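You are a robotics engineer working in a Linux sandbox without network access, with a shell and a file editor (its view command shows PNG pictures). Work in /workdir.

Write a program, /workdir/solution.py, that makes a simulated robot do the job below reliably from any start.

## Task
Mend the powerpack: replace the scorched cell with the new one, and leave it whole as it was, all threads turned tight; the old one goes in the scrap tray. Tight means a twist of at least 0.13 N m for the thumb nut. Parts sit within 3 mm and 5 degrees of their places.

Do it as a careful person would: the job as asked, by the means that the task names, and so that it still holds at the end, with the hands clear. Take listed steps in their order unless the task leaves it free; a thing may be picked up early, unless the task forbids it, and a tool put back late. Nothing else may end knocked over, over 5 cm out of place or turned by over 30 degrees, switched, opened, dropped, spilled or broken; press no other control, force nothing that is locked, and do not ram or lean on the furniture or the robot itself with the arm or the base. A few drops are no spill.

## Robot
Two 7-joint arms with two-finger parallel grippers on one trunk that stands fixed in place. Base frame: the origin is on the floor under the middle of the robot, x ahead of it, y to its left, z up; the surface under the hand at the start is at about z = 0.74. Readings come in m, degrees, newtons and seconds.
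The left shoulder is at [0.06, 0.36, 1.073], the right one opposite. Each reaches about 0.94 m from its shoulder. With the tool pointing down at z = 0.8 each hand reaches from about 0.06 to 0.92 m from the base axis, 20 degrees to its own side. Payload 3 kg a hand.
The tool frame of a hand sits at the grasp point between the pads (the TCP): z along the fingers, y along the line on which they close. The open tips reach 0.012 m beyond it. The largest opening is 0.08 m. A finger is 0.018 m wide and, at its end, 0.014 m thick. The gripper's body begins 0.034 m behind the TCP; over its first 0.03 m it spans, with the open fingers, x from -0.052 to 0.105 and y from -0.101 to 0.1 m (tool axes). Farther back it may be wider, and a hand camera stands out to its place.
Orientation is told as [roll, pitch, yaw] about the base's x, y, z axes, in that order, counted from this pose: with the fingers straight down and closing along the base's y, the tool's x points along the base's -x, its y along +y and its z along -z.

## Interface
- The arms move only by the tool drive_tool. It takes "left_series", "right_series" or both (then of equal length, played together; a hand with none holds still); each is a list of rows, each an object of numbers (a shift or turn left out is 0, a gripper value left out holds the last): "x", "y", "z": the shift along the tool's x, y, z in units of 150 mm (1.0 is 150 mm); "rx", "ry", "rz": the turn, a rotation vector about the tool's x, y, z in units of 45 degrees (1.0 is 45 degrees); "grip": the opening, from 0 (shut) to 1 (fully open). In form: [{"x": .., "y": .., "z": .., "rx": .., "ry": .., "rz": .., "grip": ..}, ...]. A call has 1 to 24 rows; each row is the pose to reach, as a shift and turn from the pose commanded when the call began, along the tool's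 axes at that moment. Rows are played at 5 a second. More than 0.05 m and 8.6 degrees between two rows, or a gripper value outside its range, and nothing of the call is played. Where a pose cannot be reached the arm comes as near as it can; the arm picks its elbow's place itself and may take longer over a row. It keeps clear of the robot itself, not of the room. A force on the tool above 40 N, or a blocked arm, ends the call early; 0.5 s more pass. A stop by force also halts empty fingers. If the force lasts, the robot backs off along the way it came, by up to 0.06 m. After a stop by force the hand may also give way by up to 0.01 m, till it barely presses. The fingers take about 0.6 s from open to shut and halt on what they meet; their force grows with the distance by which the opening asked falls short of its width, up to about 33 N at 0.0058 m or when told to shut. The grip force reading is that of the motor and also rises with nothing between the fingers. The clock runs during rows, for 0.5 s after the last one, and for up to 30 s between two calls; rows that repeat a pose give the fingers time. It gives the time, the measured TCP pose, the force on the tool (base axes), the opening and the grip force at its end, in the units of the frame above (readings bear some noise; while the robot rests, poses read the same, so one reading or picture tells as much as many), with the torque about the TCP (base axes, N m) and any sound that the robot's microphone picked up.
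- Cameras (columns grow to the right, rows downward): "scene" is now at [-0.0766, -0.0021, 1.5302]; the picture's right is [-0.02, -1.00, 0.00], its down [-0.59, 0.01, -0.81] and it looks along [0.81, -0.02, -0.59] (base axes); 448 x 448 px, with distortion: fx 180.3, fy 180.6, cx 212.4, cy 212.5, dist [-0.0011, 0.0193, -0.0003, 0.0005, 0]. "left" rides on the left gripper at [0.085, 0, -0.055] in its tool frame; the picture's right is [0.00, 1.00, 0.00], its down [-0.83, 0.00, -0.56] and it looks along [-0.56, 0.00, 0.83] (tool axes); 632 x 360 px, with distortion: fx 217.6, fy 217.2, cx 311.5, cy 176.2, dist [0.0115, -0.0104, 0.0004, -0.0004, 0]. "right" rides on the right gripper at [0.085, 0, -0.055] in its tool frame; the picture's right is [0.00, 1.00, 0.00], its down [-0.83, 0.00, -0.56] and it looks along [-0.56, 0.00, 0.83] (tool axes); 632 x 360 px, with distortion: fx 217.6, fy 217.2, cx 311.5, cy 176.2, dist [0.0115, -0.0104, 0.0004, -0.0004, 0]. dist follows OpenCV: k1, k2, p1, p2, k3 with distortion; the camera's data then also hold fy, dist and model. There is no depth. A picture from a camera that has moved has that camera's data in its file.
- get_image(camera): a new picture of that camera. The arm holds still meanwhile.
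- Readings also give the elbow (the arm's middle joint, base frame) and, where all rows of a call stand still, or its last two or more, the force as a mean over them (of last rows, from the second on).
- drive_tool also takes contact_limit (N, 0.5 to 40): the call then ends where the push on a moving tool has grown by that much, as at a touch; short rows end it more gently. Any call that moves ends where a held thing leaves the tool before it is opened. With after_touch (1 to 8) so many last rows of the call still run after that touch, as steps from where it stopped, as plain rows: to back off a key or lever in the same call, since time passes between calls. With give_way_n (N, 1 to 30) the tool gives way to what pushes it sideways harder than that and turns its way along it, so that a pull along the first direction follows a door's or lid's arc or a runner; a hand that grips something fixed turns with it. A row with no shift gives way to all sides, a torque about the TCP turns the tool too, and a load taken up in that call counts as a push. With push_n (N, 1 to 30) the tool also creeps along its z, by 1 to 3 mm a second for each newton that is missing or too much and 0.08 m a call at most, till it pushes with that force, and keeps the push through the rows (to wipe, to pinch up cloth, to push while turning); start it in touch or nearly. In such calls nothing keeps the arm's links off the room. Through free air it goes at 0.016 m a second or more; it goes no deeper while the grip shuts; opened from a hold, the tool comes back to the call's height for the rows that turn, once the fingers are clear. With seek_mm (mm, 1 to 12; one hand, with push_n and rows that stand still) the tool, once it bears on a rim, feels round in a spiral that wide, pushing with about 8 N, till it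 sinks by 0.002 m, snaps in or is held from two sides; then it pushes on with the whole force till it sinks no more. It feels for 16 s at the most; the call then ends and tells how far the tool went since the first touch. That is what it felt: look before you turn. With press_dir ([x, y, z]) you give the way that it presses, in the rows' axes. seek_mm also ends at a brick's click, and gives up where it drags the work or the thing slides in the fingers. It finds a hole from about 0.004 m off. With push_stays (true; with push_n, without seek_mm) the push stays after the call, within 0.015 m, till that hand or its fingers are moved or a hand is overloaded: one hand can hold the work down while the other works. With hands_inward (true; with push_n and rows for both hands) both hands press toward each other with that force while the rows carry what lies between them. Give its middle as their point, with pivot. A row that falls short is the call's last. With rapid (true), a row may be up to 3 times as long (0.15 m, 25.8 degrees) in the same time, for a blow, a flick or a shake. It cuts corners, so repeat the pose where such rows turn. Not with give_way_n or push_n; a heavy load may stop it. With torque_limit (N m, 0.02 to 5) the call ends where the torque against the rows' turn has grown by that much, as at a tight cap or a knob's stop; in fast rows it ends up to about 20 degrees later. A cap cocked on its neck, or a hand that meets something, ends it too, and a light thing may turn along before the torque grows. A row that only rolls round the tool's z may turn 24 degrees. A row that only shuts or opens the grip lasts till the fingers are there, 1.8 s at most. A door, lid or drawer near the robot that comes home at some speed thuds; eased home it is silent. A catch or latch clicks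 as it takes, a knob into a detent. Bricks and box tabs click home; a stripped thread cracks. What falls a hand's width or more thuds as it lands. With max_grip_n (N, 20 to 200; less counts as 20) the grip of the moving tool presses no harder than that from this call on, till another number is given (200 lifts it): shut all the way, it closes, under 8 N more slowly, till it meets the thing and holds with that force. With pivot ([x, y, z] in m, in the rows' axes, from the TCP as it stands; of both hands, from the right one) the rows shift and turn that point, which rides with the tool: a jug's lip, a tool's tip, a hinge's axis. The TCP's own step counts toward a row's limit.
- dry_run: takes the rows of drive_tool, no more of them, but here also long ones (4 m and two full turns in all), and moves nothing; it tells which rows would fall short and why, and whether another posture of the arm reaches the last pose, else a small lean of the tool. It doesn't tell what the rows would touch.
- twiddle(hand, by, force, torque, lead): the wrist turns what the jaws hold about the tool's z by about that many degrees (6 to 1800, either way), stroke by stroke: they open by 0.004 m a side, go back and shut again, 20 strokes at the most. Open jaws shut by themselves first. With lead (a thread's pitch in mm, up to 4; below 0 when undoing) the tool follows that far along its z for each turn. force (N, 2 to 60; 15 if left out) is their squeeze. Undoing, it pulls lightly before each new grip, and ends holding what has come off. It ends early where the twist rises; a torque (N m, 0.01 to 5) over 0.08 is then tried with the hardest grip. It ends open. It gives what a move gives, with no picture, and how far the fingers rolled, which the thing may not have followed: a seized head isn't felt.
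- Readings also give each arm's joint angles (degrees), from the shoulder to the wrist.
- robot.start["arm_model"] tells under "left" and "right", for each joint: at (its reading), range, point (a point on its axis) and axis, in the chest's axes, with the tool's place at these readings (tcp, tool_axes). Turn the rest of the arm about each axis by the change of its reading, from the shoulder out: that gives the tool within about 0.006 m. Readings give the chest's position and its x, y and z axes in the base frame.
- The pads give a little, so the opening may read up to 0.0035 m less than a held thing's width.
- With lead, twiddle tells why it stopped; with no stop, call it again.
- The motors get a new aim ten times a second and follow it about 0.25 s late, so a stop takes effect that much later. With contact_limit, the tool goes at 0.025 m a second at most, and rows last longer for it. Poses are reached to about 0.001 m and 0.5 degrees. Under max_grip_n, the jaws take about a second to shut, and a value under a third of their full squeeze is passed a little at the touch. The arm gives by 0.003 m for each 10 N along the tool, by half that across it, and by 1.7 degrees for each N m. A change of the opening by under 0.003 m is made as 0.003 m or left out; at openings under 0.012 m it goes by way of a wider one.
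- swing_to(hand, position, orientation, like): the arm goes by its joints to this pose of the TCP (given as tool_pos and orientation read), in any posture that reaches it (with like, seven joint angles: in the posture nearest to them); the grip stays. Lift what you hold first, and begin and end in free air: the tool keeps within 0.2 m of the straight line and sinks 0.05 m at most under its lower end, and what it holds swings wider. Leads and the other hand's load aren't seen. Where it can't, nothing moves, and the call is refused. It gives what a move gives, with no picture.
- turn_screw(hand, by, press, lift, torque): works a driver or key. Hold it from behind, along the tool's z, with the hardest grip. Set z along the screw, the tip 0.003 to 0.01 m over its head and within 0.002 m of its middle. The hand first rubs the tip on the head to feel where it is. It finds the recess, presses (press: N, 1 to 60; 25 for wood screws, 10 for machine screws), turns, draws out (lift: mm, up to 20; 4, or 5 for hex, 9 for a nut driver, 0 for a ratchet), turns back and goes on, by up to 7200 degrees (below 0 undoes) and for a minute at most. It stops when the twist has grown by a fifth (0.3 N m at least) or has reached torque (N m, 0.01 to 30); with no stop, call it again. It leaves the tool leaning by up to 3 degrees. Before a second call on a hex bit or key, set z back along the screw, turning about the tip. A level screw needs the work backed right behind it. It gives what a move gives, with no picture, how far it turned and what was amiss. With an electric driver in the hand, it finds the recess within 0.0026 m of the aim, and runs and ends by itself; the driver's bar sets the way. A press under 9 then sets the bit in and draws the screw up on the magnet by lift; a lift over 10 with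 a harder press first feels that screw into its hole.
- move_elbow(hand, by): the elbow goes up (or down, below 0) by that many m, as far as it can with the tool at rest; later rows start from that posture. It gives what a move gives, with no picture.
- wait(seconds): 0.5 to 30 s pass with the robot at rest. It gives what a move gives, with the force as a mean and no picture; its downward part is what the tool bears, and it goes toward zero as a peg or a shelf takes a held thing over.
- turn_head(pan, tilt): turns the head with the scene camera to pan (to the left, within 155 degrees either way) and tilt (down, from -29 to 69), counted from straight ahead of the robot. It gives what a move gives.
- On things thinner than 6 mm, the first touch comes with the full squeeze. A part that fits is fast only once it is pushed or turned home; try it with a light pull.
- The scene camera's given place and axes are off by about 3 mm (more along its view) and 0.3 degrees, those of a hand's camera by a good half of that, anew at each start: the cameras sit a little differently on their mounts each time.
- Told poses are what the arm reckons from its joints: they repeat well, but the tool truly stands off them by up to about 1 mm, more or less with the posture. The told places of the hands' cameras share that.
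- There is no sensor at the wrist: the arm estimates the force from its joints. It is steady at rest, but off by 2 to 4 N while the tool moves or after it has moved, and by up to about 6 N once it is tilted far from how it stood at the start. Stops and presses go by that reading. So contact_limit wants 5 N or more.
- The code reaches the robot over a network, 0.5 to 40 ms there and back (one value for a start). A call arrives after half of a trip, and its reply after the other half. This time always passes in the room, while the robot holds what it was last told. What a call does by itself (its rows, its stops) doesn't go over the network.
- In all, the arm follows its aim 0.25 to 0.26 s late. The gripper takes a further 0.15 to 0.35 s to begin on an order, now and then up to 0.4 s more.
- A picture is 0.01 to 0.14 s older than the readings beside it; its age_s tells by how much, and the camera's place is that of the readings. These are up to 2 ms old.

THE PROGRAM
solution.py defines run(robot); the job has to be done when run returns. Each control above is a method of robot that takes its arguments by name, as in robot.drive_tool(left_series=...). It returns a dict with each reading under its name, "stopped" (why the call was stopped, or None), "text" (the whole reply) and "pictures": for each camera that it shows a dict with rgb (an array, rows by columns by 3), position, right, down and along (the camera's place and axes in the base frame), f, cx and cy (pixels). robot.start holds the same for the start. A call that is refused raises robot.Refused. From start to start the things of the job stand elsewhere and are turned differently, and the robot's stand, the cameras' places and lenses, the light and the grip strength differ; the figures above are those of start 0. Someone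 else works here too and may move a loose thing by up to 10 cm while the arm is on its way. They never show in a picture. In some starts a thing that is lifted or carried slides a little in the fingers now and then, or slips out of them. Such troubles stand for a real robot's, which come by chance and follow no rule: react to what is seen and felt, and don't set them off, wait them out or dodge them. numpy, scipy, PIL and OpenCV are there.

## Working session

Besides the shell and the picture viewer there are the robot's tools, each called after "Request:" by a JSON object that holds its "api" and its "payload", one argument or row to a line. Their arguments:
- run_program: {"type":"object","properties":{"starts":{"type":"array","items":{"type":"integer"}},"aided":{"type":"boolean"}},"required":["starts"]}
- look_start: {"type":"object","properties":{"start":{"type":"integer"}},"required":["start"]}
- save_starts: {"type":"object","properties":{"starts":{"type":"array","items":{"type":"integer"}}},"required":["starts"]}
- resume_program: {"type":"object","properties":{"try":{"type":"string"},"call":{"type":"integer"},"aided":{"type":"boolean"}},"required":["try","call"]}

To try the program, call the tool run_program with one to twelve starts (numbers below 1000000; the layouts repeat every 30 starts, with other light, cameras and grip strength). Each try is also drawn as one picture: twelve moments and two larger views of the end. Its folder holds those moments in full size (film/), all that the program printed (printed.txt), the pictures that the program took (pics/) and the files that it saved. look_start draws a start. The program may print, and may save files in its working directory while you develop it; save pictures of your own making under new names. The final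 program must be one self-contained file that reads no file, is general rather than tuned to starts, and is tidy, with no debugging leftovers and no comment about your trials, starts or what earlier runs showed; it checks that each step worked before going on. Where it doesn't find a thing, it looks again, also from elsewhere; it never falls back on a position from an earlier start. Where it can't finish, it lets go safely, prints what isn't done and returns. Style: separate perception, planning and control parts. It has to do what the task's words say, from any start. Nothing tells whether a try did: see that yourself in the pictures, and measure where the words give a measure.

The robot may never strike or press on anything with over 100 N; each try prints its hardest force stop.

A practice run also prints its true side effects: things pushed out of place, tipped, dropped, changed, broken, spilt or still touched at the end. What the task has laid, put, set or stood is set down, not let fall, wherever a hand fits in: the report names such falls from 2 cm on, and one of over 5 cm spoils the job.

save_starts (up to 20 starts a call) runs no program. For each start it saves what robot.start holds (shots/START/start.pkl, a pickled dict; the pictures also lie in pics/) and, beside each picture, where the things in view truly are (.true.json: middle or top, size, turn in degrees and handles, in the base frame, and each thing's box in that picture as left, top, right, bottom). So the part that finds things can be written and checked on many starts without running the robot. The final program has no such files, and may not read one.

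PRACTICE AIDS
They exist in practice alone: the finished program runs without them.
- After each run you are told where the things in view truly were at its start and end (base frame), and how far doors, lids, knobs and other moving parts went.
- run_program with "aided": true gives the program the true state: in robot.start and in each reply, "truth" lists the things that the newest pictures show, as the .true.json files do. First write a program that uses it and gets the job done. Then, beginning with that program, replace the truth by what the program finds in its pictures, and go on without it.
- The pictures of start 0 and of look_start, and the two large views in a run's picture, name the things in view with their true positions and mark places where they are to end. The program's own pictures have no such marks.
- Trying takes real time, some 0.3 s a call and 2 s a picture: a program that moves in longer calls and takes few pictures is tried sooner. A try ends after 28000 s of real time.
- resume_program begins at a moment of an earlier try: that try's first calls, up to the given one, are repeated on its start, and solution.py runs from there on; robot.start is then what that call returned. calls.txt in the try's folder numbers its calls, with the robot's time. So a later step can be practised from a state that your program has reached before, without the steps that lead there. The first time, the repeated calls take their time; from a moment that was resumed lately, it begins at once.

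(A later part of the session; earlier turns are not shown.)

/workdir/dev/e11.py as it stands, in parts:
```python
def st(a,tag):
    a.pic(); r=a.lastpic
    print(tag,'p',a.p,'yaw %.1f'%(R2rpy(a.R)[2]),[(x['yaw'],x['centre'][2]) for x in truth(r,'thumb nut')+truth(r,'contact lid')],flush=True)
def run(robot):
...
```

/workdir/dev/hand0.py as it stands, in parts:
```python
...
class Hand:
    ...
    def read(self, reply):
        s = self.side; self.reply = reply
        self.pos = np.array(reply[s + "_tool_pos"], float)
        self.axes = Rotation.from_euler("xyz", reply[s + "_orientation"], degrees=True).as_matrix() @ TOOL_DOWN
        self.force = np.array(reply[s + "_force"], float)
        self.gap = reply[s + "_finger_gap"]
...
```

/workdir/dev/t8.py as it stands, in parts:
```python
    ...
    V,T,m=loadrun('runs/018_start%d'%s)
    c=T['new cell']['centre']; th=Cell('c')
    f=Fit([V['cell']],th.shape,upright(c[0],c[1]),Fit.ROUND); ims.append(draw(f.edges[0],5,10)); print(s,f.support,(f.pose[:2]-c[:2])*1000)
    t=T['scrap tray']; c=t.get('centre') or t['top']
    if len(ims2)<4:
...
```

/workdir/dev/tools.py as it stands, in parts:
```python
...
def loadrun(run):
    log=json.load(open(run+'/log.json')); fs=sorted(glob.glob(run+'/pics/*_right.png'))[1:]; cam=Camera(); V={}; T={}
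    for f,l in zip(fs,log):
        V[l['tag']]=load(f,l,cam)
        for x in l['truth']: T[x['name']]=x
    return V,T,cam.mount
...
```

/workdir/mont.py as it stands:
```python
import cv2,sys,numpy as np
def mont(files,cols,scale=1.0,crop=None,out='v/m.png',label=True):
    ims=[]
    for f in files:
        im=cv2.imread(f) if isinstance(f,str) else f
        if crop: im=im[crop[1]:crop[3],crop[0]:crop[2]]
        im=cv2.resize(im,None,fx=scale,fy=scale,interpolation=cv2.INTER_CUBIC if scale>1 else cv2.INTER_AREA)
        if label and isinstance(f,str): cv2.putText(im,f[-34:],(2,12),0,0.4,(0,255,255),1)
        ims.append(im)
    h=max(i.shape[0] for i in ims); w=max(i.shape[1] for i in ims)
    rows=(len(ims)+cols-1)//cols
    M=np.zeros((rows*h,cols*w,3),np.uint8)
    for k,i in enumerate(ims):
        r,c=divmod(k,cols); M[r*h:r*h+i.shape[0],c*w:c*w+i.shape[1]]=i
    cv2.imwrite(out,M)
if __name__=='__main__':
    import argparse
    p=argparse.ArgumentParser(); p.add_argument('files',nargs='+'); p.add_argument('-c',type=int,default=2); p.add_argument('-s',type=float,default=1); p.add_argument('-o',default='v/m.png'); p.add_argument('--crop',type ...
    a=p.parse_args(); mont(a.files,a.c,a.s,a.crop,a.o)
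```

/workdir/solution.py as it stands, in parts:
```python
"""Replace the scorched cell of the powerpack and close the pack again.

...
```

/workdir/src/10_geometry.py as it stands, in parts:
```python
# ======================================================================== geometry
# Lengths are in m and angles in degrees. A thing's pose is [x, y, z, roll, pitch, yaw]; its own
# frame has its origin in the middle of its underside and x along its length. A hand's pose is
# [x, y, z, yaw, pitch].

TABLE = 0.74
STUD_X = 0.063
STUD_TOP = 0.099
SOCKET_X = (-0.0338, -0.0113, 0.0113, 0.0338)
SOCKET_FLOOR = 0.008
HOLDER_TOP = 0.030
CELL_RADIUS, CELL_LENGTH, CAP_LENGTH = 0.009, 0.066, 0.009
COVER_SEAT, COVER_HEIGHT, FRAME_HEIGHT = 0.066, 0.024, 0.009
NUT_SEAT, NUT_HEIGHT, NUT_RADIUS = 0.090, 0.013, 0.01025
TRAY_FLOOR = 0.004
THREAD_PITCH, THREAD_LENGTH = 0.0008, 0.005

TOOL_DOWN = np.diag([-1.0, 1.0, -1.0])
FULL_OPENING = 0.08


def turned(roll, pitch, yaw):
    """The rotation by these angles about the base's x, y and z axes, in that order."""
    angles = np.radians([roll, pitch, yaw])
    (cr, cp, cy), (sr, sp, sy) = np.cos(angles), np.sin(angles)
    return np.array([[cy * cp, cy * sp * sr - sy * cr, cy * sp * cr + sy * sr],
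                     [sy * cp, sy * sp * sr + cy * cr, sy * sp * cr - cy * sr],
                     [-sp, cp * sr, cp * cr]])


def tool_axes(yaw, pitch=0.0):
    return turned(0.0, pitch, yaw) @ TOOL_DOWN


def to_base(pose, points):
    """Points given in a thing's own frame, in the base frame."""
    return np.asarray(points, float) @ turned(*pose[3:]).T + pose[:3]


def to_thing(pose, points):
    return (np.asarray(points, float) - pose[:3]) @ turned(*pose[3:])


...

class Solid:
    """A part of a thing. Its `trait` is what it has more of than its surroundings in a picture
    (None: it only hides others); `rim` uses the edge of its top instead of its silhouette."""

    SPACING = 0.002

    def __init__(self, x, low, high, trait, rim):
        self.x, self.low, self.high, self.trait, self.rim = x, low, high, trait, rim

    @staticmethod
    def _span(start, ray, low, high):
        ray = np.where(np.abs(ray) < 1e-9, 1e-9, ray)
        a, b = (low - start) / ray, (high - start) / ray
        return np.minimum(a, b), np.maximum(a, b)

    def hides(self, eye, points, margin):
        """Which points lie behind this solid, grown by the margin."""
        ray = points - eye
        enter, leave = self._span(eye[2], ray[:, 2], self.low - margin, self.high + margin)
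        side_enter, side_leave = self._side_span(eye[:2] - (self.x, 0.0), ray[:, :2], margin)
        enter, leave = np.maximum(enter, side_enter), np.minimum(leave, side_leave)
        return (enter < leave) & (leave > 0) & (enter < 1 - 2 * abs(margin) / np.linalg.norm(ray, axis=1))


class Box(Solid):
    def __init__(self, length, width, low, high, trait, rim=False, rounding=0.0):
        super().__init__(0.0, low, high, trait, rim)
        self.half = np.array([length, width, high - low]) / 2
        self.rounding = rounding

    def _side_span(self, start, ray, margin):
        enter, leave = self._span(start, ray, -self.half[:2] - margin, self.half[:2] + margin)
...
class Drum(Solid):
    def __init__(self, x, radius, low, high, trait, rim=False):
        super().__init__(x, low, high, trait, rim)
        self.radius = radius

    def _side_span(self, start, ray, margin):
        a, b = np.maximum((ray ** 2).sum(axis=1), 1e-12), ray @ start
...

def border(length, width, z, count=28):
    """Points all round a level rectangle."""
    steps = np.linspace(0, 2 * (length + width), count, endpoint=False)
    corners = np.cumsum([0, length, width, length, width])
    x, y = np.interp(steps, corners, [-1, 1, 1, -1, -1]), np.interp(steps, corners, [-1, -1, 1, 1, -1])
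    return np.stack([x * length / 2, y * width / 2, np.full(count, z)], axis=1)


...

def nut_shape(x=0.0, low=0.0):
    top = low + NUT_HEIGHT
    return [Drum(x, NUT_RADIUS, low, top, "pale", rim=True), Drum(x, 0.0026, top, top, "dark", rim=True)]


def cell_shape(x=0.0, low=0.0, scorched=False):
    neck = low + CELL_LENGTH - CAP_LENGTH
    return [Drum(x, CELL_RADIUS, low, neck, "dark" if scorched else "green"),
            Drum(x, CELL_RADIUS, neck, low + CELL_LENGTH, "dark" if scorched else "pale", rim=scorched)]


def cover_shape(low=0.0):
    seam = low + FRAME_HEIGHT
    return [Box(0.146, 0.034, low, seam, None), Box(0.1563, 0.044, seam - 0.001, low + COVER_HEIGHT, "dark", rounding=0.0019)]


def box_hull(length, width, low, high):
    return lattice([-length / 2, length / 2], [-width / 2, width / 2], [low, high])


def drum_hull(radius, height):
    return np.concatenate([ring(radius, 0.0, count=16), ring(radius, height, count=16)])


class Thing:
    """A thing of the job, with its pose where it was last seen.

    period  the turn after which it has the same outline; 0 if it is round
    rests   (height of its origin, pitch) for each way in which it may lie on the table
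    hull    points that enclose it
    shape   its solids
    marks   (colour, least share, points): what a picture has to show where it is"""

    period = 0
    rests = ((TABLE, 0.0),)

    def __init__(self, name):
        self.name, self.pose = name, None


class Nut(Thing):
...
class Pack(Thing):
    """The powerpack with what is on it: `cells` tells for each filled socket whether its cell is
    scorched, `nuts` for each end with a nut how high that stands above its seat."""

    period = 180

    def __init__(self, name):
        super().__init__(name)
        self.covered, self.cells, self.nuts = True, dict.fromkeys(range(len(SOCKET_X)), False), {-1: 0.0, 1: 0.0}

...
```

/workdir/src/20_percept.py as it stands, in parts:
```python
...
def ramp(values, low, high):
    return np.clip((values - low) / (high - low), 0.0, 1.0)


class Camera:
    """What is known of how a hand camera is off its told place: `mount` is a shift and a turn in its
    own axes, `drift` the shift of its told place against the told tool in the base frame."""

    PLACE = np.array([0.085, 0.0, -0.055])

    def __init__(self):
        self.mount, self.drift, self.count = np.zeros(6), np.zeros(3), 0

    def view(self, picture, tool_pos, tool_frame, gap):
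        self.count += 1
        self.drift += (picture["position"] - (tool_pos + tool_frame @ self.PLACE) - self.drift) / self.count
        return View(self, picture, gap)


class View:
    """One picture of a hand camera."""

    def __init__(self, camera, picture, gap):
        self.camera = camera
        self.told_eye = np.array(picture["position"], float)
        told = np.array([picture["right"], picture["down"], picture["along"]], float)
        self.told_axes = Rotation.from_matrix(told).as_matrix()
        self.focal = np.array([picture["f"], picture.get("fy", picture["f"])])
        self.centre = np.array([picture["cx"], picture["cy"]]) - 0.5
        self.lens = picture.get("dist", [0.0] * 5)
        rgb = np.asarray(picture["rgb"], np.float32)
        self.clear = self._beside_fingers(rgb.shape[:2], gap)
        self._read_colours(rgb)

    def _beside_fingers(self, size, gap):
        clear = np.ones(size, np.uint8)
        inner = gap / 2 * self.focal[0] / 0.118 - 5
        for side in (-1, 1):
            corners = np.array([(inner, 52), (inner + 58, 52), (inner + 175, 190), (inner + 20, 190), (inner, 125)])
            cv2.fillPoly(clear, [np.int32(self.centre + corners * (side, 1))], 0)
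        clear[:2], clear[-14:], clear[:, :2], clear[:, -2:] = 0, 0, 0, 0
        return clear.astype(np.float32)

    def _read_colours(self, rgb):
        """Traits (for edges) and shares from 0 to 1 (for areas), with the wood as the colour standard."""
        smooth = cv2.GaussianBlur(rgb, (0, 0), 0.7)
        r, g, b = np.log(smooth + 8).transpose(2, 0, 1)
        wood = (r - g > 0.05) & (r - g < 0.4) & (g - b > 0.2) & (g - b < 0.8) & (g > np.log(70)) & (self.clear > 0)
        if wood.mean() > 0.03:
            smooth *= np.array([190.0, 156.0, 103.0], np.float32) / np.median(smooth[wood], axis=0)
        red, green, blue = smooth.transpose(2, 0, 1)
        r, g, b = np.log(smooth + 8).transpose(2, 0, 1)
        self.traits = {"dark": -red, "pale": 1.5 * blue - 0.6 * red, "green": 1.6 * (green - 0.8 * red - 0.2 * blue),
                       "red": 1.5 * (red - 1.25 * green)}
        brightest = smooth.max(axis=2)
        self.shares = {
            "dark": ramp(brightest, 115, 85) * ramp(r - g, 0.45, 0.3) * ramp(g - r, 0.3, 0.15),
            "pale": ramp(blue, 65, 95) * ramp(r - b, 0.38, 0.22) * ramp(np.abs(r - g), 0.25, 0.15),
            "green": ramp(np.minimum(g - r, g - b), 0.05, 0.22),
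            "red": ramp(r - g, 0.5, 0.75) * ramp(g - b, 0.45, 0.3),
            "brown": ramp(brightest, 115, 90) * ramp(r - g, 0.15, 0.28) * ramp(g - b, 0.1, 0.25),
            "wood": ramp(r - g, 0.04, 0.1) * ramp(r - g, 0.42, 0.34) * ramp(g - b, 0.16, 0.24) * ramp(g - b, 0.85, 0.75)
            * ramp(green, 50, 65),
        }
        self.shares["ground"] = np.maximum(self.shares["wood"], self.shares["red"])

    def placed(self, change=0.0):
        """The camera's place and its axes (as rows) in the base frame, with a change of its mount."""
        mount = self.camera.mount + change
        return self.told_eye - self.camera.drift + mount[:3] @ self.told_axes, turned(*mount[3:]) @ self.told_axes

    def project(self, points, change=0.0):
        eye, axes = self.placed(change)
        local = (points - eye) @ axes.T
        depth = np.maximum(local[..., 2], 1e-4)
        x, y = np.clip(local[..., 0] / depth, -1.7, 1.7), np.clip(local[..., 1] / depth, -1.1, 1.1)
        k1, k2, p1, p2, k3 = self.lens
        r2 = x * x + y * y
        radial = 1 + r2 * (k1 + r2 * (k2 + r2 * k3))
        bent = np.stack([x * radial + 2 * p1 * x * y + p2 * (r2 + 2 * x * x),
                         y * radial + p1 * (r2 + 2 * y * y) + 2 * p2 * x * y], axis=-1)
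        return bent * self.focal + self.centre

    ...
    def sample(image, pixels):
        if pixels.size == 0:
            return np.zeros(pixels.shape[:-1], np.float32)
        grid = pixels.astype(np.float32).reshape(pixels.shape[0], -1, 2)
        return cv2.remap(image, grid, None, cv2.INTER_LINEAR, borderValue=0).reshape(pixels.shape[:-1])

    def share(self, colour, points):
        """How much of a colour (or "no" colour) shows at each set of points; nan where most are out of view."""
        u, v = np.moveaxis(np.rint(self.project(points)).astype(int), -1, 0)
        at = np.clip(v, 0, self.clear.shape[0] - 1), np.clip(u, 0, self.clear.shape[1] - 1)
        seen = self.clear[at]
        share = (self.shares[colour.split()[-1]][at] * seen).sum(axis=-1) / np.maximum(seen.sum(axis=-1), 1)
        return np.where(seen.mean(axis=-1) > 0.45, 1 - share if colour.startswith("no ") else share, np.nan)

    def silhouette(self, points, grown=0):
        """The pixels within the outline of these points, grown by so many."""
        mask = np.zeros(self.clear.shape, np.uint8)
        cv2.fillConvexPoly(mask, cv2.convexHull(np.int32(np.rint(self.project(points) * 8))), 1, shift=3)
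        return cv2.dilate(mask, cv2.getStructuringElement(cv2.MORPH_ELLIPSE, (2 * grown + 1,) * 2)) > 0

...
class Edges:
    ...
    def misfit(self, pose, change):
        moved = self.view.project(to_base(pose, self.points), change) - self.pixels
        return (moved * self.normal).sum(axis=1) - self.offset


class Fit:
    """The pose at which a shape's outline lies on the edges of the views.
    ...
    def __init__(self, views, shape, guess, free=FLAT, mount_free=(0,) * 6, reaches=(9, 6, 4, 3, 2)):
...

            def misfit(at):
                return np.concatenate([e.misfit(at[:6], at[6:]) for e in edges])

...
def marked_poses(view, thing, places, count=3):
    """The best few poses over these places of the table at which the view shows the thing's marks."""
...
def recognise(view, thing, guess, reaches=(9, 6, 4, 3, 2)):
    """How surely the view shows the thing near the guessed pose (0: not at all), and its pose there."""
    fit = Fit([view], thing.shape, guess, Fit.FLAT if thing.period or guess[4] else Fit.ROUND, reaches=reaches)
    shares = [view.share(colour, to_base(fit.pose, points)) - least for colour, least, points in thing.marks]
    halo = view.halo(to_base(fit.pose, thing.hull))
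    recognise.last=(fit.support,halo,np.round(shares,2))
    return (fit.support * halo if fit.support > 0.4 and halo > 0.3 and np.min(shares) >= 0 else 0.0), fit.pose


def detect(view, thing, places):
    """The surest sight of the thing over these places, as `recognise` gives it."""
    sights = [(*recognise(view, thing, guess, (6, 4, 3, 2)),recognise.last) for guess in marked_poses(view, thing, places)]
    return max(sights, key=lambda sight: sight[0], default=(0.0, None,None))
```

View /workdir/v/a.png

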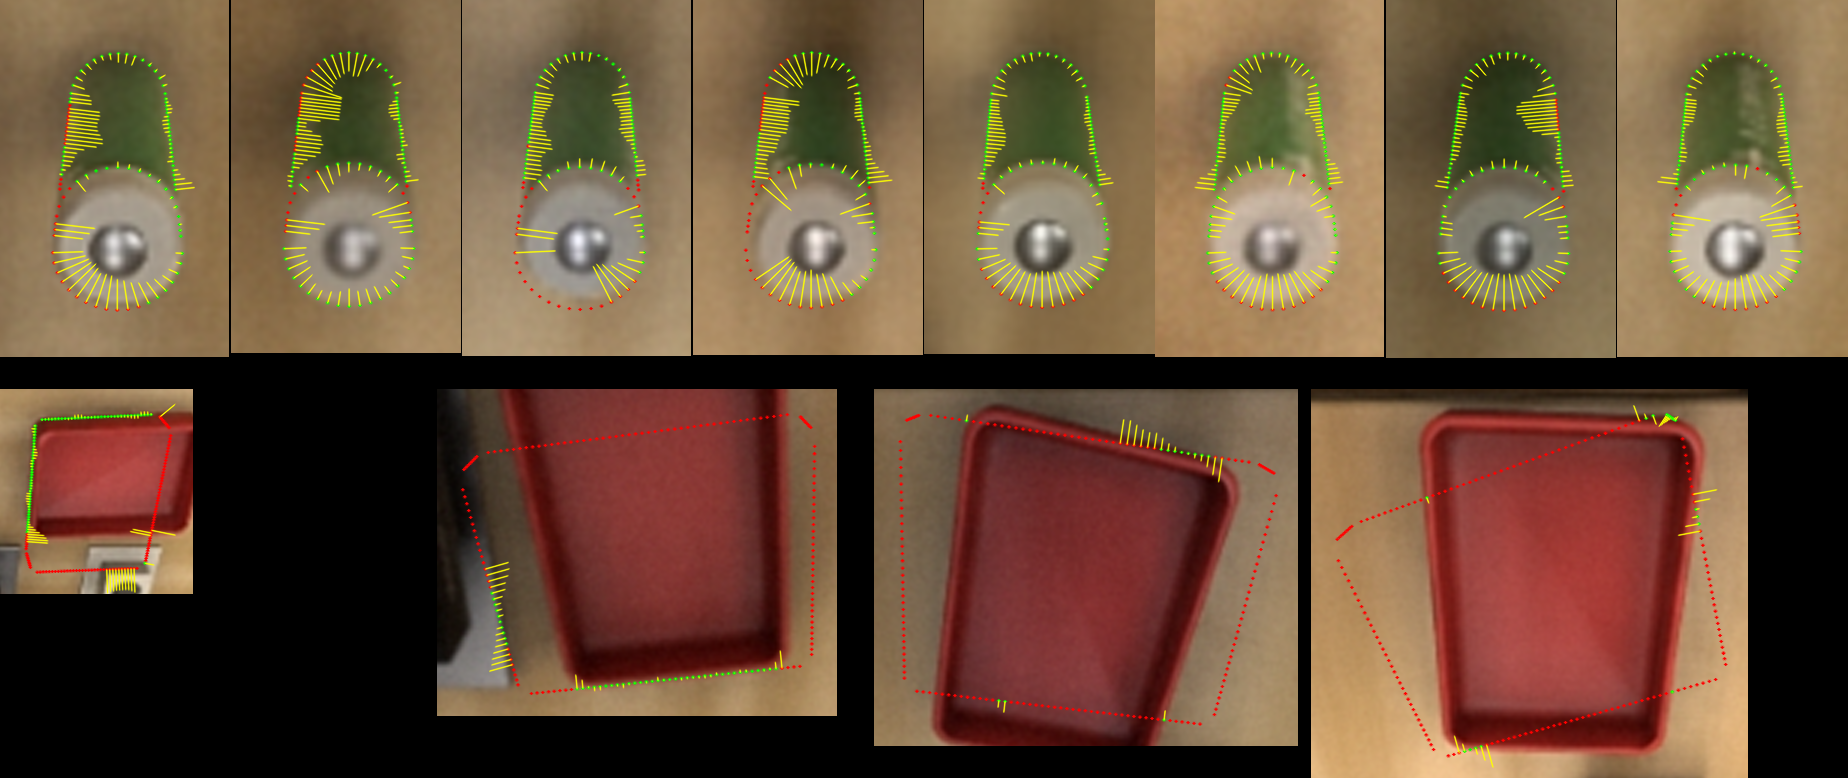

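```bash
cd /workdir && cat > dev/t9.py <<'EOF'
exec(open('/workdir/dev/tools.py').read())
N=np.array([[0,1,0],[-0.8269,0,-0.5624],[-0.5624,0,0.8269]]); N=Rotation.from_matrix(N).as_matrix()
for s in (0,14,5,8):
    V,T,m=loadrun('runs/018_start%d'%s)
    for tag in ('s1','s2','c0','c90','c180','c180h'):
        v=V[tag]; A=np.array(v.log['axes']); W=(A@N.T)  # columns cam axes in base
        E=Rotation.from_matrix(v.told_axes.T@W.T).as_rotvec(degrees=True)
        print(s,tag,'world',E.round(2),'tool',(A.T@E).round(2),'pos',((v.told_eye-np.array(v.log['pos'])-A@Camera.PLACE)*1000).round(1))
EOF
python3 dev/t9.py; grep -n -i "twiddle" runs/0*_start1/calls.txt | cut -c1-200 | head -12; grep -n -i -E "strokes|rolled|came|stopped" runs/006_start1/printed.txt runs/010_start1/printed.txt runs/011_start1/printed.txt runs/012_start1/printed.txt runs/013_start1/printed.txt| cut -c1-220 | head -24
```

```text
0 s1 world [-0.01  0.01  0.03] tool [ 0.01  0.01 -0.03] pos [ 1.3  1.2 -0.7]
0 s2 world [0.04 0.03 0.08] tool [-0.04  0.03 -0.08] pos [ 1.5  1.1 -0.2]
0 c0 world [-0.01  0.    0.05] tool [ 0.01  0.   -0.05] pos [ 1.2  1.3 -0.5]
0 c90 world [-0.03  0.07  0.04] tool [-0.07  0.03 -0.04] pos [ 1.5  1.  -0.5]
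0 c180 world [0.04 0.05 0.01] tool [ 0.04 -0.05 -0.01] pos [ 1.3  0.8 -0.6]
0 c180h world [0.03 0.06 0.06] tool [ 0.03 -0.06 -0.06] pos [ 1.4  1.  -0.6]
14 s1 world [-0.01  0.05  0.1 ] tool [ 0.01  0.05 -0.1 ] pos [-0.1  1.5 -0.3]
14 s2 world [0.05 0.02 0.13] tool [-0.05  0.02 -0.13] pos [-0.5  1.  -0.4]
14 c0 world [0.04 0.04 0.13] tool [-0.04  0.04 -0.13] pos [-0.3  1.3 -0.4]
14 c90 world [0.03 0.02 0.06] tool [-0.02 -0.03 -0.06] pos [-0.4  1.2 -0.4]
14 c180 world [0.06 0.   0.13] tool [ 0.06 -0.   -0.13] pos [-0.3  1.6 -0.5]
14 c180h world [-0.02  0.03  0.1 ] tool [-0.02 -0.03 -0.1 ] pos [-0.1  1.3 -0.5]
5 s1 world [-0.01 -0.04 -0.11] tool [ 0.01 -0.04  0.11] pos [-1.6 -0.9 -0.8]
5 s2 world [ 0.05 -0.04 -0.12] tool [-0.05 -0.04  0.12] pos [-1.4 -1.1 -0.5]
5 c0 world [ 0.01  0.03 -0.12] tool [-0.01  0.03  0.12] pos [-1.5 -0.8 -0.3]
5 c90 world [ 0.03  0.02 -0.07] tool [-0.02 -0.03  0.07] pos [-1.2 -1.  -0.5]
5 c180 world [ 0.06  0.02 -0.06] tool [ 0.06 -0.02  0.06] pos [-1.5 -0.8 -0.9]
5 c180h world [ 0.04 -0.01 -0.11] tool [0.04 0.01 0.11] pos [-1.5 -1.1 -0.5]
8 s1 world [0.06 0.02 0.06] tool [-0.06  0.02 -0.06] pos [ 1.6 -0.2 -0.9]
8 s2 world [0.03 0.   0.11] tool [-0.03  0.   -0.11] pos [ 1.2 -0.5 -0.7]
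8 c0 world [ 0.05 -0.01  0.07] tool [-0.05 -0.01 -0.07] pos [ 1.4 -0.8 -0.4]
8 c90 world [ 0.03 -0.02  0.09] tool [ 0.02 -0.03 -0.09] pos [ 1.6 -0.7 -0.5]
8 c180 world [ 0.1  -0.    0.09] tool [ 0.1   0.   -0.09] pos [ 1.4 -0.7 -0.5]
8 c180h world [0.08 0.   0.03] tool [ 0.08  0.   -0.03] pos [ 1.6 -0.6 -0.5]
runs/006_start1/calls.txt:8:8 44.9 s twiddle
runs/006_start1/calls.txt:10:10 80.9 s twiddle
runs/006_start1/calls.txt:12:12 116.4 s twiddle
runs/006_start1/calls.txt:14:14 152.2 s twiddle
runs/011_start1/calls.txt:240:240 361.1 s twiddle
runs/011_start1/calls.txt:242:242 415.0 s twiddle
runs/016_start1/calls.txt:8:8 21.8 s twiddle
runs/016_start1/calls.txt:10:10 29.1 s twiddle
runs/016_start1/calls.txt:12:12 35.8 s twiddle
runs/016_start1/calls.txt:14:14 49.6 s twiddle
runs/016_start1/calls.txt:16:16 63.5 s twiddle
runs/016_start1/calls.txt:18:18 77.3 s twiddle
runs/006_start1/printed.txt:48:fingers rolled: -360.0
runs/006_start1/printed.txt:49:strokes: 4
runs/006_start1/printed.txt:74:fingers rolled: -360.0
runs/006_start1/printed.txt:75:strokes: 4
runs/006_start1/printed.txt:100:fingers rolled: -360.0
runs/006_start1/printed.txt:101:strokes: 4
runs/006_start1/printed.txt:126:fingers rolled: -360.0
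runs/006_start1/printed.txt:127:strokes: 4
runs/010_start1/printed.txt:4:STOP stopped in row 12 (right hand): the force on the tool changed by as much as was asked; the commanded
runs/010_start1/printed.txt:10:STOP stopped in row 12 (right hand): the force on the tool changed by as much as was asked; the commanded
runs/010_start1/printed.txt:16:STOP stopped in row 12 (right hand): the force on the tool changed by as much as was asked; the commanded
runs/010_start1/printed.txt:22:STOP stopped in row 12 (right hand): the force on the tool changed by as much as was asked; the commanded
runs/010_start1/printed.txt:28:STOP stopped in row 12 (right hand): the force on the tool changed by as much as was asked; the commanded
runs/010_start1/printed.txt:34:STOP stopped in row 12 (right hand): the force on the tool changed by as much as was asked; the commanded
runs/010_start1/printed.txt:40:STOP stopped in row 3 (right hand): the force on the tool changed by as much as was asked; the commanded 
runs/010_start1/printed.txt:46:STOP stopped in row 12 (right hand): the force on the tool changed by as much as was asked; the commanded
runs/010_start1/printed.txt:52:STOP stopped in row 4 (right hand): the force on the tool changed by as much as was asked; the commanded 
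runs/010_start1/printed.txt:58:STOP stopped in row 4 (right hand): the force on the tool changed by as much as was asked; the commanded 
runs/010_start1/printed.txt:64:STOP stopped in row 4 (right hand): the force on the tool changed by as much as was asked; the commanded 
runs/011_start1/printed.txt:9:STOP stopped in row 5 (right hand): the force on the tool changed by as much as was asked; the commanded 
runs/011_start1/printed.txt:42:STOP stopped in row 4 (right hand): the torque grew by the amount asked; the commanded pose is now the measured one
runs/011_start1/printed.txt:44:    ["right joints allow a turn about the tool's z of: [230.0, -170.0]", 'stopped in row 4 (right hand): the torque grew by the amount asked; the commanded pose is now the measured one']
runs/011_start1/printed.txt:47:    ['fingers rolled: 199.0', 'strokes: 3', 'stopped: the twist at the wrist rose to the torque asked for']
runs/011_start1/printed.txt:50:    ['fingers rolled: 341.0', 'strokes: 6', 'stopped: the twist at the wrist rose to the torque asked for']
```

```bash
cd /workdir && mkdir -p old && cp -r src old/src1 && cat > src/00_head.py <<'EOF'
"""Replace the scorched cell of the powerpack and close the pack again.

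Parts of this file:
  geometry    poses, and the sizes, shapes and colours of the things
  perception  finds the things in the pictures of the hand cameras
  planning    chooses free places and ways to hold the hand
  control     moves the arms and works the fingers
  the job     the steps in their order, each with its check
"""

import copy
from functools import partial

import cv2
import numpy as np
from scipy import ndimage
from scipy.spatial.transform import Rotation

EOF
python3 - <<'EOF'
g=open('src/10_geometry.py').read()
solids=g[g.index('class Solid:'):g.index('def border(')]
solids=solids.replace('''        self.rounding = rounding
''','''        self.rounding = rounding
        self.hull = lattice([-length / 2, length / 2], [-width / 2, width / 2], [low, high])
''').replace('''        self.radius = radius
''','''        self.radius = radius
        self.hull = np.concatenate([ring(radius, low, x), ring(radius, high, x)])
''')
head='''# ======================================================================== geometry
# Lengths are in m and angles in degrees. A pose is [x, y, z, roll, pitch, yaw]. A thing's own frame
# has its origin in the middle of its underside and x along its length. A hand's frame has its origin
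# at the TCP, z from the fingertips toward the wrist, and the camera on the side of -x.

TABLE = 0.74
ENDS = (-1, 1)
STUD_X, STUD_TOP = 0.063, 0.099
SOCKET_X = (-0.0338, -0.0113, 0.0113, 0.0338)
SOCKET_FLOOR, HOLDER_TOP = 0.008, 0.030
CELL_RADIUS, CELL_NECK, CELL_TOP = 0.009, 0.057, 0.0645
COVER_SEAT, COVER_HEIGHT, FRAME_HEIGHT = 0.066, 0.024, 0.009
NUT_SEAT, NUT_HEIGHT, NUT_RADIUS = 0.090, 0.013, 0.01025
TRAY_FLOOR = 0.004
THREAD_PITCH, THREAD_LENGTH = 0.0008, 0.005


def turned(roll, pitch, yaw):
    """The rotation by these angles about the x, y and z axes, in that order."""
    angles = np.radians([roll, pitch, yaw])
    (cr, cp, cy), (sr, sp, sy) = np.cos(angles), np.sin(angles)
    return np.array([[cy * cp, cy * sp * sr - sy * cr, cy * sp * cr + sy * sr],
                     [sy * cp, sy * sp * sr + cy * cr, sy * sp * cr - cy * sr],
                     [-sp, cp * sr, cp * cr]])


def nearest_turn(angle, wanted, period):
    """The angle, changed by whole periods so that it lies nearest to the wanted one."""
    return angle + period * np.round((wanted - angle) / period)


def at(x=0.0, y=0.0, z=0.0, roll=0.0, pitch=0.0, yaw=0.0):
    return np.array([x, y, z, roll, pitch, yaw], float)


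def to_base(pose, points):
    """Points given in the frame of the pose, in the frame in which the pose is given."""
    return np.asarray(points, float) @ turned(*pose[3:]).T + pose[:3]


def to_own(pose, points):
    return (np.asarray(points, float) - pose[:3]) @ turned(*pose[3:])


def pose_of(position, axes):
    roll, pitch, yaw = np.degrees([np.arctan2(axes[2, 1], axes[2, 2]), np.arcsin(np.clip(-axes[2, 0], -1, 1)),
                                   np.arctan2(axes[1, 0], axes[0, 0])])
    return at(*position, roll, pitch, nearest_turn(yaw, 90, 360))


def compose(frame, pose):
    """A pose given in the frame, in the frame in which that is given."""
    return pose_of(to_base(frame, pose[:3]), turned(*frame[3:]) @ turned(*pose[3:]))


def relative(frame, pose):
    return pose_of(to_own(frame, pose[:3]), turned(*frame[3:]).T @ turned(*pose[3:]))


def apart(one, other):
    """The level distance of two poses or places."""
    return np.linalg.norm(np.asarray(one)[..., :2] - np.asarray(other)[..., :2], axis=-1)


def unit(vectors):
    return vectors / np.maximum(np.linalg.norm(vectors, axis=-1, keepdims=True), 1e-12)


def lattice(xs, ys, zs):
    return np.stack(np.meshgrid(xs, ys, zs, indexing="ij"), axis=-1).reshape(-1, 3)


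def ring(radius, z, x=0.0, count=12):
    angle = np.linspace(0, 2 * np.pi, count, endpoint=False)
    return np.stack([x + radius * np.cos(angle), radius * np.sin(angle), np.full(count, z)], axis=1)


def border(length, width, z, count=28):
    """Points all round a level rectangle."""
    steps = np.linspace(0, 2 * (length + width), count, endpoint=False)
    corners = np.cumsum([0, length, width, length, width])
    x, y = np.interp(steps, corners, [-1, 1, 1, -1, -1]), np.interp(steps, corners, [-1, -1, 1, 1, -1])
    return np.stack([x * length / 2, y * width / 2, np.full(count, z)], axis=1)


'''
tail='''def nut_shape(x=0.0, low=0.0):
    top = low + NUT_HEIGHT
    return [Drum(x, NUT_RADIUS, low, top, "pale", rim=True), Drum(x, 0.0026, top, top, "dark", rim=True)]


def cell_shape(x=0.0, low=0.0, scorched=False):
    return [Drum(x, CELL_RADIUS, low, low + CELL_NECK, "dark" if scorched else "green"),
            Drum(x, CELL_RADIUS, low + CELL_NECK, low + CELL_TOP, "dark" if scorched else "pale", rim=scorched)]


def cover_shape(low=0.0):
    seam = low + FRAME_HEIGHT
    return [Box(0.146, 0.034, low, seam, None), Box(0.1563, 0.044, seam - 0.001, low + COVER_HEIGHT, "dark", rounding=0.0019)]


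class Thing:
    """A thing of the job; its pose is where it was last seen on the table, else None.

    period    the turn after which it has the same outline; 0 if it is round
    rests     (height of its origin, pitch) for each way in which it may lie on the table
    shape     its solids
    marks     (colour, least share, points): what a picture has to show where it is
    width     its size between the fingers
    hold_at   the height of the TCP over its underside when it is held
    headroom  the height to be kept free over it"""

    period, headroom = 0, 0.0
    rests = ((TABLE, 0.0),)

    def __init__(self, name):
        self.name, self.pose = name, None

    @property
    def hull(self):
        return np.concatenate([solid.hull for solid in self.shape])


class Nut(Thing):
    width, hold_at = 2 * NUT_RADIUS, 0.0135
    shape = nut_shape()
    marks = (("pale", 0.6, ring(0.0068, NUT_HEIGHT)), ("no pale", 0.5, ring(0.018, 0.009)))


class Cell(Thing):
    width, hold_at = 2 * CELL_RADIUS, 0.063
    rests = ((TABLE, 0.0), (TABLE + CELL_RADIUS, 90.0))

    def __init__(self, name, scorched=False):
        super().__init__(name)
        self.shape = cell_shape(scorched=scorched)
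        self.marks = (("brown" if scorched else "green", 0.35, lattice([0.0], [0.0], np.linspace(0.004, 0.034, 7))),
                      ("no ground" if scorched else "pale", 0.4, ring(0.006, CELL_TOP)), ("ground", 0.3, ring(0.018, 0.02)))


class Cover(Thing):
    """The contact lid with the cell frame under it. Its lettering is on the side of its +x."""

    period, width, hold_at = 180, 0.044, 0.0225
    shape = cover_shape()
    marks = (("dark", 0.7, border(0.10, 0.034, COVER_HEIGHT, 10)), ("wood", 0.4, border(0.18, 0.07, COVER_HEIGHT, 14)),
             ("dark", 0.75, border(0.146, 0.034, COVER_HEIGHT)))
    LETTERING = lattice(np.linspace(0.012, 0.036, 13), np.linspace(-0.011, 0.011, 12), [COVER_HEIGHT])


class Tray(Thing):
    period, headroom = 180, 0.07
    shape = [Box(0.100, 0.075, 0.0, 0.025, "red", rounding=0.002)]
    marks = (("red", 0.5, border(0.05, 0.04, 0.015, 8)), ("red", 0.6, border(0.09, 0.065, 0.025)),
             ("no red", 0.5, border(0.116, 0.091, 0.025)))


class Pack(Thing):
    """The powerpack with what is on it: `cells` tells for each filled socket whether its cell is
    scorched, `nuts` for each end with a nut how high that stands above its seat."""

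    period = 180

    def __init__(self, name):
        super().__init__(name)
        self.covered, self.cells, self.nuts = True, dict.fromkeys(range(len(SOCKET_X)), False), dict.fromkeys(ENDS, 0.0)

    @property
    def shape(self):
        solids = [Box(0.154, 0.0546, 0.0, SOCKET_FLOOR, "pale", rim=True), Box(0.104, 0.030, SOCKET_FLOOR, HOLDER_TOP, "dark")]
        for end in ENDS:
            solids += [Drum(end * STUD_X, 0.0045, SOCKET_FLOOR, 0.045, None), Drum(end * STUD_X, 0.0025, 0.045, STUD_TOP, None)]
        for socket, scorched in self.cells.items():
            solids += cell_shape(SOCKET_X[socket], SOCKET_FLOOR, scorched)
        for end, rise in self.nuts.items():
            solids += nut_shape(end * STUD_X, NUT_SEAT + rise)
        return solids + (cover_shape(COVER_SEAT) if self.covered else [])

    @property
    def marks(self):
        if not self.covered:
            tops = [ring(0.006, SOCKET_FLOOR + CELL_TOP, SOCKET_X[socket], 6)
                    for socket, scorched in self.cells.items() if not scorched]
            return [("no wood", 0.75, border(0.10, 0.04, SOCKET_FLOOR, 10)), ("pale", 0.4, np.concatenate(tops)),
                    ("no wood", 0.75, border(0.144, 0.046, SOCKET_FLOOR))]
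        nuts = [("pale", 0.4, ring(0.0068, NUT_SEAT + NUT_HEIGHT + rise, end * STUD_X, 8)) for end, rise in self.nuts.items()]
        return [("dark", 0.7, border(0.08, 0.034, NUT_SEAT, 10)), *nuts, ("wood", 0.15, border(0.18, 0.07, NUT_SEAT, 14)),
                ("dark", 0.6, border(0.148, 0.036, NUT_SEAT))]


'''
open('src/10_geometry.py','w').write(head+solids+tail)

p=open('src/20_percept.py').read().replace('to_thing','to_own')
a=p.index('class Camera:'); b=p.index('    def _beside_fingers')
p=p[:a]+'''class View:
    """One picture of a hand camera, taken with the hand at `frame`. `mount` is the shift and the turn,
    in its own axes, by which the camera is off its told place on the hand."""

    EYE = np.array([-0.085, 0.0, 0.055])
    AXES = np.array([[0.0, 1.0, 0.0], [0.82687, 0.0, 0.56239], [0.56239, 0.0, -0.82687]])

    def __init__(self, picture, frame, mount, gap):
        self.frame, self.mount = frame.copy(), mount.copy()
        self.focal = np.array([picture["f"], picture.get("fy", picture["f"])])
        self.centre = np.array([picture["cx"], picture["cy"]]) - 0.5
        self.lens = picture.get("dist", [0.0] * 5)
        rgb = np.asarray(picture["rgb"], np.float32)
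        self.clear = self._beside_fingers(rgb.shape[:2], gap)
        self._read_colours(rgb)

'''+p[b:]
a=p.index('    def placed('); b=p.index('    def project(')
p=p[:a]+'''    def in_hand(self):
        """The same view, in the frame of the hand."""
        twin = copy.copy(self)
        twin.frame = at()
        return twin

    def without(self, points):
        """The same view, less what lies within the outline of these points."""
        twin = copy.copy(self)
        twin.clear = self.clear * ~self.silhouette(points, 4)
        return twin

    def placed(self, change=0.0):
        """The camera's place and its axes (as rows), with a change of its mount."""
        mount = self.mount + change
        return to_base(self.frame, self.EYE + mount[:3] @ self.AXES), turned(*mount[3:]) @ self.AXES @ turned(*self.frame[3:]).T

'''+p[b:]
p=p.replace('''        at = np.clip(v, 0, self.clear.shape[0] - 1), np.clip(u, 0, self.clear.shape[1] - 1)
        seen = self.clear[at]
        share = (self.shares[colour.split()[-1]][at] * seen)''','''        pixels = np.clip(v, 0, self.clear.shape[0] - 1), np.clip(u, 0, self.clear.shape[1] - 1)
        seen = self.clear[pixels]
        share = (self.shares[colour.split()[-1]][pixels] * seen)''')
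p=p.replace('''            def misfit(at):
                return np.concatenate([e.misfit(at[:6], at[6:]) for e in edges])''','''            def misfit(values):
                return np.concatenate([e.misfit(values[:6], values[6:]) for e in edges])''')
p=p.replace('''        self.shares["ground"] = np.maximum(self.shares["wood"], self.shares["red"])
''','''        self.shares["ground"] = np.maximum(self.shares["wood"], self.shares["red"])
        self.shares["table"] = self.shares["wood"] * ramp(green, 90, 100)
''')
p=p.replace("    recognise.last=(fit.support,halo,np.round(shares,2))\n","")
p=p[:p.index('def detect(')]+'''def detect(view, thing, places):
    """The surest sight of the thing over these places, as `recognise` gives it."""
    sights = [recognise(view, thing, guess, (6, 4, 3, 2)) for guess in marked_poses(view, thing, places)]
    return max(sights, key=lambda sight: sight[0] * (0.85 if sight[1][4] else 1.0), default=(0.0, None))


def read_pack(view, pack):
    """The pack as the view shows it near its last pose, with what is on it; None if it isn't there."""
    sights = []
    for covered in (True, False):
        seen = copy.copy(pack)
        seen.covered, seen.nuts = covered, {}
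        sureness, seen.pose = recognise(view, seen, pack.pose)
        sights.append((sureness, seen))
    sureness, seen = max(sights, key=lambda sight: sight[0])
    if not sureness:
        return None
    if seen.covered:
        rises = {end: read_nut(view, seen.pose, end) for end in ENDS}
        seen.nuts = {end: rise for end, rise in rises.items() if rise is not None}
    else:
        seen.cells = read_sockets(view, seen.pose)
    seen.pose = Fit([view], seen.shape, seen.pose, reaches=(3, 2)).pose
    return seen


def read_nut(view, pack_pose, end):
    """How high the nut at this end stands above its seat; None if there is none."""
    seat = compose(pack_pose, at(end * STUD_X, 0.0, NUT_SEAT))
    fit = Fit([view], Nut.shape, seat + at(z=0.003), (0.0004, 0.0004, 0.01, 0, 0, 0), reaches=(6, 4, 3, 2))
    there = fit.support > 0.4 and view.share("pale", to_base(fit.pose, ring(0.0068, NUT_HEIGHT))) > 0.5
    return fit.pose[2] - seat[2] if there else None


def read_sockets(view, pack_pose):
    """For each socket that holds a cell, whether that is scorched."""
    cells = {}
    for socket, x in enumerate(SOCKET_X):
        core = to_base(pack_pose, lattice([x - 0.003, x, x + 0.003], [0.0], np.linspace(0.026, 0.04, 6)))
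        top = to_base(pack_pose, ring(0.006, SOCKET_FLOOR + CELL_TOP, x))
        if view.share("green", core) > 0.3 and view.share("pale", top) > 0.4:
            cells[socket] = False
        elif view.share("brown", core) > 0.35:
            cells[socket] = True
    return cells


def lettered_way(view, cover_pose):
    """The cover's pose, turned so that the lettering is on the side of its +x."""
    ways = [cover_pose, compose(cover_pose, at(yaw=180))]
    return max(ways, key=lambda pose: view.sample(view.traits["pale"], view.project(to_base(pose, Cover.LETTERING))).mean())


def read_hold(view, thing, hold):
    """The fit of a held thing in the frame of the hand, from where it was held before."""
    turn = 2 if thing.period else 0
    return Fit([view.in_hand()], thing.shape, hold, (0.004, 0.0004, 0.003, 0.5, 5, turn), reaches=(14, 9, 6, 4, 3, 2))


'''
open('src/20_percept.py','w').write(p)
EOF
cat > src/30_plan.py <<'EOF'
# ======================================================================== planning

SHOULDERS = {"right": (0.06, -0.36), "left": (0.06, 0.36)}
RESTS = {"right": at(0.35, -0.50, 1.10), "left": at(0.35, 0.58, 1.10)}
VIEWPOINTS = ([at(x, y, 1.06) for x, y in ((0.40, -0.10), (0.40, 0.20), (0.56, 0.20), (0.56, -0.10))]
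              + [at(x, y, 1.06, yaw=180) for x, y in ((0.58, -0.10), (0.58, 0.15), (0.42, 0.20), (0.42, -0.10))]
              + [at(0.55, 0.20, 1.06, yaw=90), at(0.68, 0.0, 1.06, yaw=90), at(0.50, -0.30, 1.06)])
REACH, YAW_RANGE = 0.76, (-50.0, 230.0)
CLEAR_HEIGHT = TABLE + 0.125
FINGER_ROOM = 0.017


def reaches(side, place):
    return apart(place, SHOULDERS[side]) <= REACH


def yaws_near(wanted):
    """Yaws that the wrist can take, the nearest to the wanted one first."""
    return sorted(np.arange(-45.0, 226.0, 15.0), key=lambda yaw: abs(yaw - wanted))


def hand_points(opening):
    """Points on the lower side of the hand, in its own frame; those of its body with a margin."""
    parts = [lattice([-0.009, 0.009], [side * (opening / 2 + out) for side in ENDS for out in (0.0, thickness)], [z])
             for z, thickness in ((-0.012, 0.014), (0.008, 0.02), (0.028, 0.028))]
    parts.append(lattice([-0.03, -0.01, 0.01, 0.03], np.linspace(-0.101, 0.101, 21), [0.028]))
    parts.append(lattice(np.linspace(-0.105, 0.052, 17), [-0.02, 0.0, 0.02], [0.03, 0.07]))
    return np.concatenate(parts + [ring(0.05, 0.11), ring(0.065, 0.2)])


def hand_over(thing, pose, yaw):
    """The hand's pose at which it holds the upright thing."""
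    return at(pose[0], pose[1], pose[2] + thing.hold_at, yaw=yaw)


class Table:
    """A map of the table: where it was seen bare, and how high it is built up elsewhere."""

    STEP = 0.004
    XS, YS = np.arange(0.16, 0.96, STEP), np.arange(-0.6, 0.7, STEP)
    POINTS = lattice(XS, YS, [TABLE])

    def __init__(self, things):
        self.things = things
        self.bare = np.zeros((len(self.XS), len(self.YS)), bool)

    def note(self, view):
        self.bare |= (view.share("table", self.POINTS[:, None]) > 0.7).reshape(self.bare.shape)

    def _cells(self, points):
        cells = np.rint((points[:, :2] - self.POINTS[0, :2]) / self.STEP).astype(np.int32)
        return np.clip(cells, 0, np.array(self.bare.shape) - 1).astype(np.int32)

    def _known(self, without=()):
        heights = np.zeros(self.bare.shape, np.float32)
        for thing in (thing for thing in self.things if thing.pose is not None and thing not in without):
            for solid in thing.shape:
                hull, layer = to_base(thing.pose, solid.hull), np.zeros_like(heights)
                top = max(hull[:, 2].max() - TABLE, thing.headroom)
                cv2.fillConvexPoly(layer, cv2.convexHull(self._cells(hull)[:, ::-1].copy()), float(top))
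                heights = np.maximum(heights, layer)
        return ndimage.maximum_filter(heights, 3)

    def heights(self, without=()):
        """How high things stand. What is neither bare nor known counts as the higher the broader it is."""
        strange = ~self.bare & ~ndimage.binary_dilation(self._known() > 0, iterations=2)
        strange[:np.argmax(self.bare.sum(axis=1) > 50)] = False
        guessed = np.minimum(0.015 + 1.4 * self.STEP * ndimage.distance_transform_edt(strange), 0.28) * strange
        return np.maximum(self._known(without), guessed)

    def overlap(self, heights, hand_pose, opening):
        """How deep the hand would reach into what stands on the table."""
        points = to_base(hand_pose, hand_points(opening))
        return max(0.0, float((heights[tuple(self._cells(points).T)] + TABLE - points[:, 2]).max()))

    def freest(self, hand_poses, opening, without=()):
        """The first of these poses among those that leave the hand the most room."""
        heights = self.heights(without)
        return min(hand_poses, key=lambda pose: round(self.overlap(heights, pose, opening), 3))

    def places(self, view, thing, near=None, radius=0.2):
        """The places at which to look for the thing: not where the view shows another one."""
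        points = self.POINTS if near is None else self.POINTS[apart(self.POINTS, near) < radius]
        for other in self.things:
            if other is not thing and other.pose is not None and not other.headroom and not isinstance(thing, Pack):
                view = view.without(to_base(other.pose, other.hull))
        return points[~np.isnan(view.share("wood", points[:, None] + (0, 0, 0.015))), :2]

    def parking(self, thing, near, yaws, sides):
        """The hand's pose for setting the thing down on a free place that these arms reach."""
        heights = self.heights((thing,))
        room = self.STEP * ndimage.distance_transform_edt(self.bare & (heights == 0))
        points = self.POINTS[(room.ravel() > 0.04) & (self.POINTS[:, 0] > 0.33)][::3]
        points = points[np.all([reaches(side, points) for side in sides], axis=0)]
        for point in points[np.argsort(apart(points, near))]:
            for yaw in yaws:
                pose, hand_pose = at(*point, yaw=yaw), hand_over(thing, point, yaw)
                if (room[tuple(self._cells(to_base(pose, thing.hull)).T)].min() > 0.022
                        and self.overlap(heights, hand_pose, thing.width + 2 * FINGER_ROOM) == 0):
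                    return pose
        return None


EOF
cat > src/40_control.py <<'EOF'
# ========================================================================= control


class Mishap(Exception):
    """A step went wrong in a way that another try may mend."""


class Hand:
    """One arm. `pose` is where it reads to be and `aim` where it is reckoned to be commanded.
    `held` is the thing in its fingers and `hold` that thing's pose in the frame of the hand."""

    TO_TOOL = np.array([-1.0, 1.0, -1.0])
    FULL_OPENING, ROWS, SHIFT_UNIT, TURN_UNIT = 0.08, 22, 0.15, 45.0
    TOUCH = 6.0

    def __init__(self, robot, side):
        self.robot, self.side = robot, side
        self.mount, self.held, self.hold = np.zeros(6), None, None
        self._read(robot.start)
        self.aim = self.pose.copy()

    def _read(self, reply):
        self.pose = at(*reply[self.side + "_tool_pos"], *reply[self.side + "_orientation"])
        self.pose[5] = nearest_turn(self.pose[5], 90, 360)
        self.gap = reply[self.side + "_finger_gap"]

    def _drive(self, rows, end, opening=None, **options):
        """Plays rows that lead to the pose `end`; gives the reason if they were stopped."""
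        if opening is not None:
            rows = [dict(row, grip=float(min(opening / self.FULL_OPENING, 1.0))) for row in rows]
        reply = self.robot.drive_tool(**{self.side + "_series": rows}, **options)
        self._read(reply)
        self.aim = self.pose.copy() if reply["stopped"] else end.copy()
        return reply["stopped"]

    def _row(self, pose):
        shift = to_own(self.aim, pose[:3]) * self.TO_TOOL / self.SHIFT_UNIT
        turn = Rotation.from_matrix(turned(*self.aim[3:]).T @ turned(*pose[3:])).as_rotvec(degrees=True)
        return dict(zip(("x", "y", "z", "rx", "ry", "rz"), map(float, (*shift, *(turn * self.TO_TOOL / self.TURN_UNIT)))))

    def _line(self, end, step, opening=None, **options):
        way = end - self.aim
        count = int(np.ceil(max(np.linalg.norm(way[:3]) / step, np.linalg.norm(way[3:]) / 7.5, 1e-6)))
        poses = [self.aim + way * k / count for k in range(1, count + 1)] + [end]
        for first in range(0, len(poses), self.ROWS):
            part = poses[first:first + self.ROWS]
            stopped = self._drive([self._row(pose) for pose in part], part[-1], opening, **options)
            if stopped:
                return stopped
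        return None

    def move(self, pose, opening=None, step=None):
        """Goes straight through free air."""
        stopped = self._line(pose, step or (0.025 if self.held else 0.04), opening)
        if stopped or np.linalg.norm(self.pose[:3] - pose[:3]) > 0.006:
            self.aim = self.pose.copy()
            raise Mishap(f"the {self.side} hand did not get to its place ({stopped or 'out of reach'})")
        self.aim += 0.3 * (self.pose - self.aim)

    def lowest(self, pose):
        """How far the hand and what it holds reach below the TCP."""
        points = hand_points(self.gap)
        if self.held:
            points = np.concatenate([points, to_base(self.hold, self.held.hull)])
        return pose[2] - to_base(pose, points)[:, 2].min()

    def rise(self, height=0.0):
        height = max(height, CLEAR_HEIGHT + self.lowest(self.aim))
        if self.aim[2] < height - 0.002:
            self.move(at(*self.aim[:2], height, *self.aim[3:]))

    def travel(self, pose, opening=None):
        """Goes up, across and down; a short way it goes straight."""
        if apart(pose, self.aim) > 0.012 or np.abs(pose[3:] - self.aim[3:]).max() > 8:
            height = max(pose[2], CLEAR_HEIGHT + self.lowest(pose))
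            self.rise(height)
            self.move(at(*pose[:2], max(height, self.aim[2]), *pose[3:]), opening)
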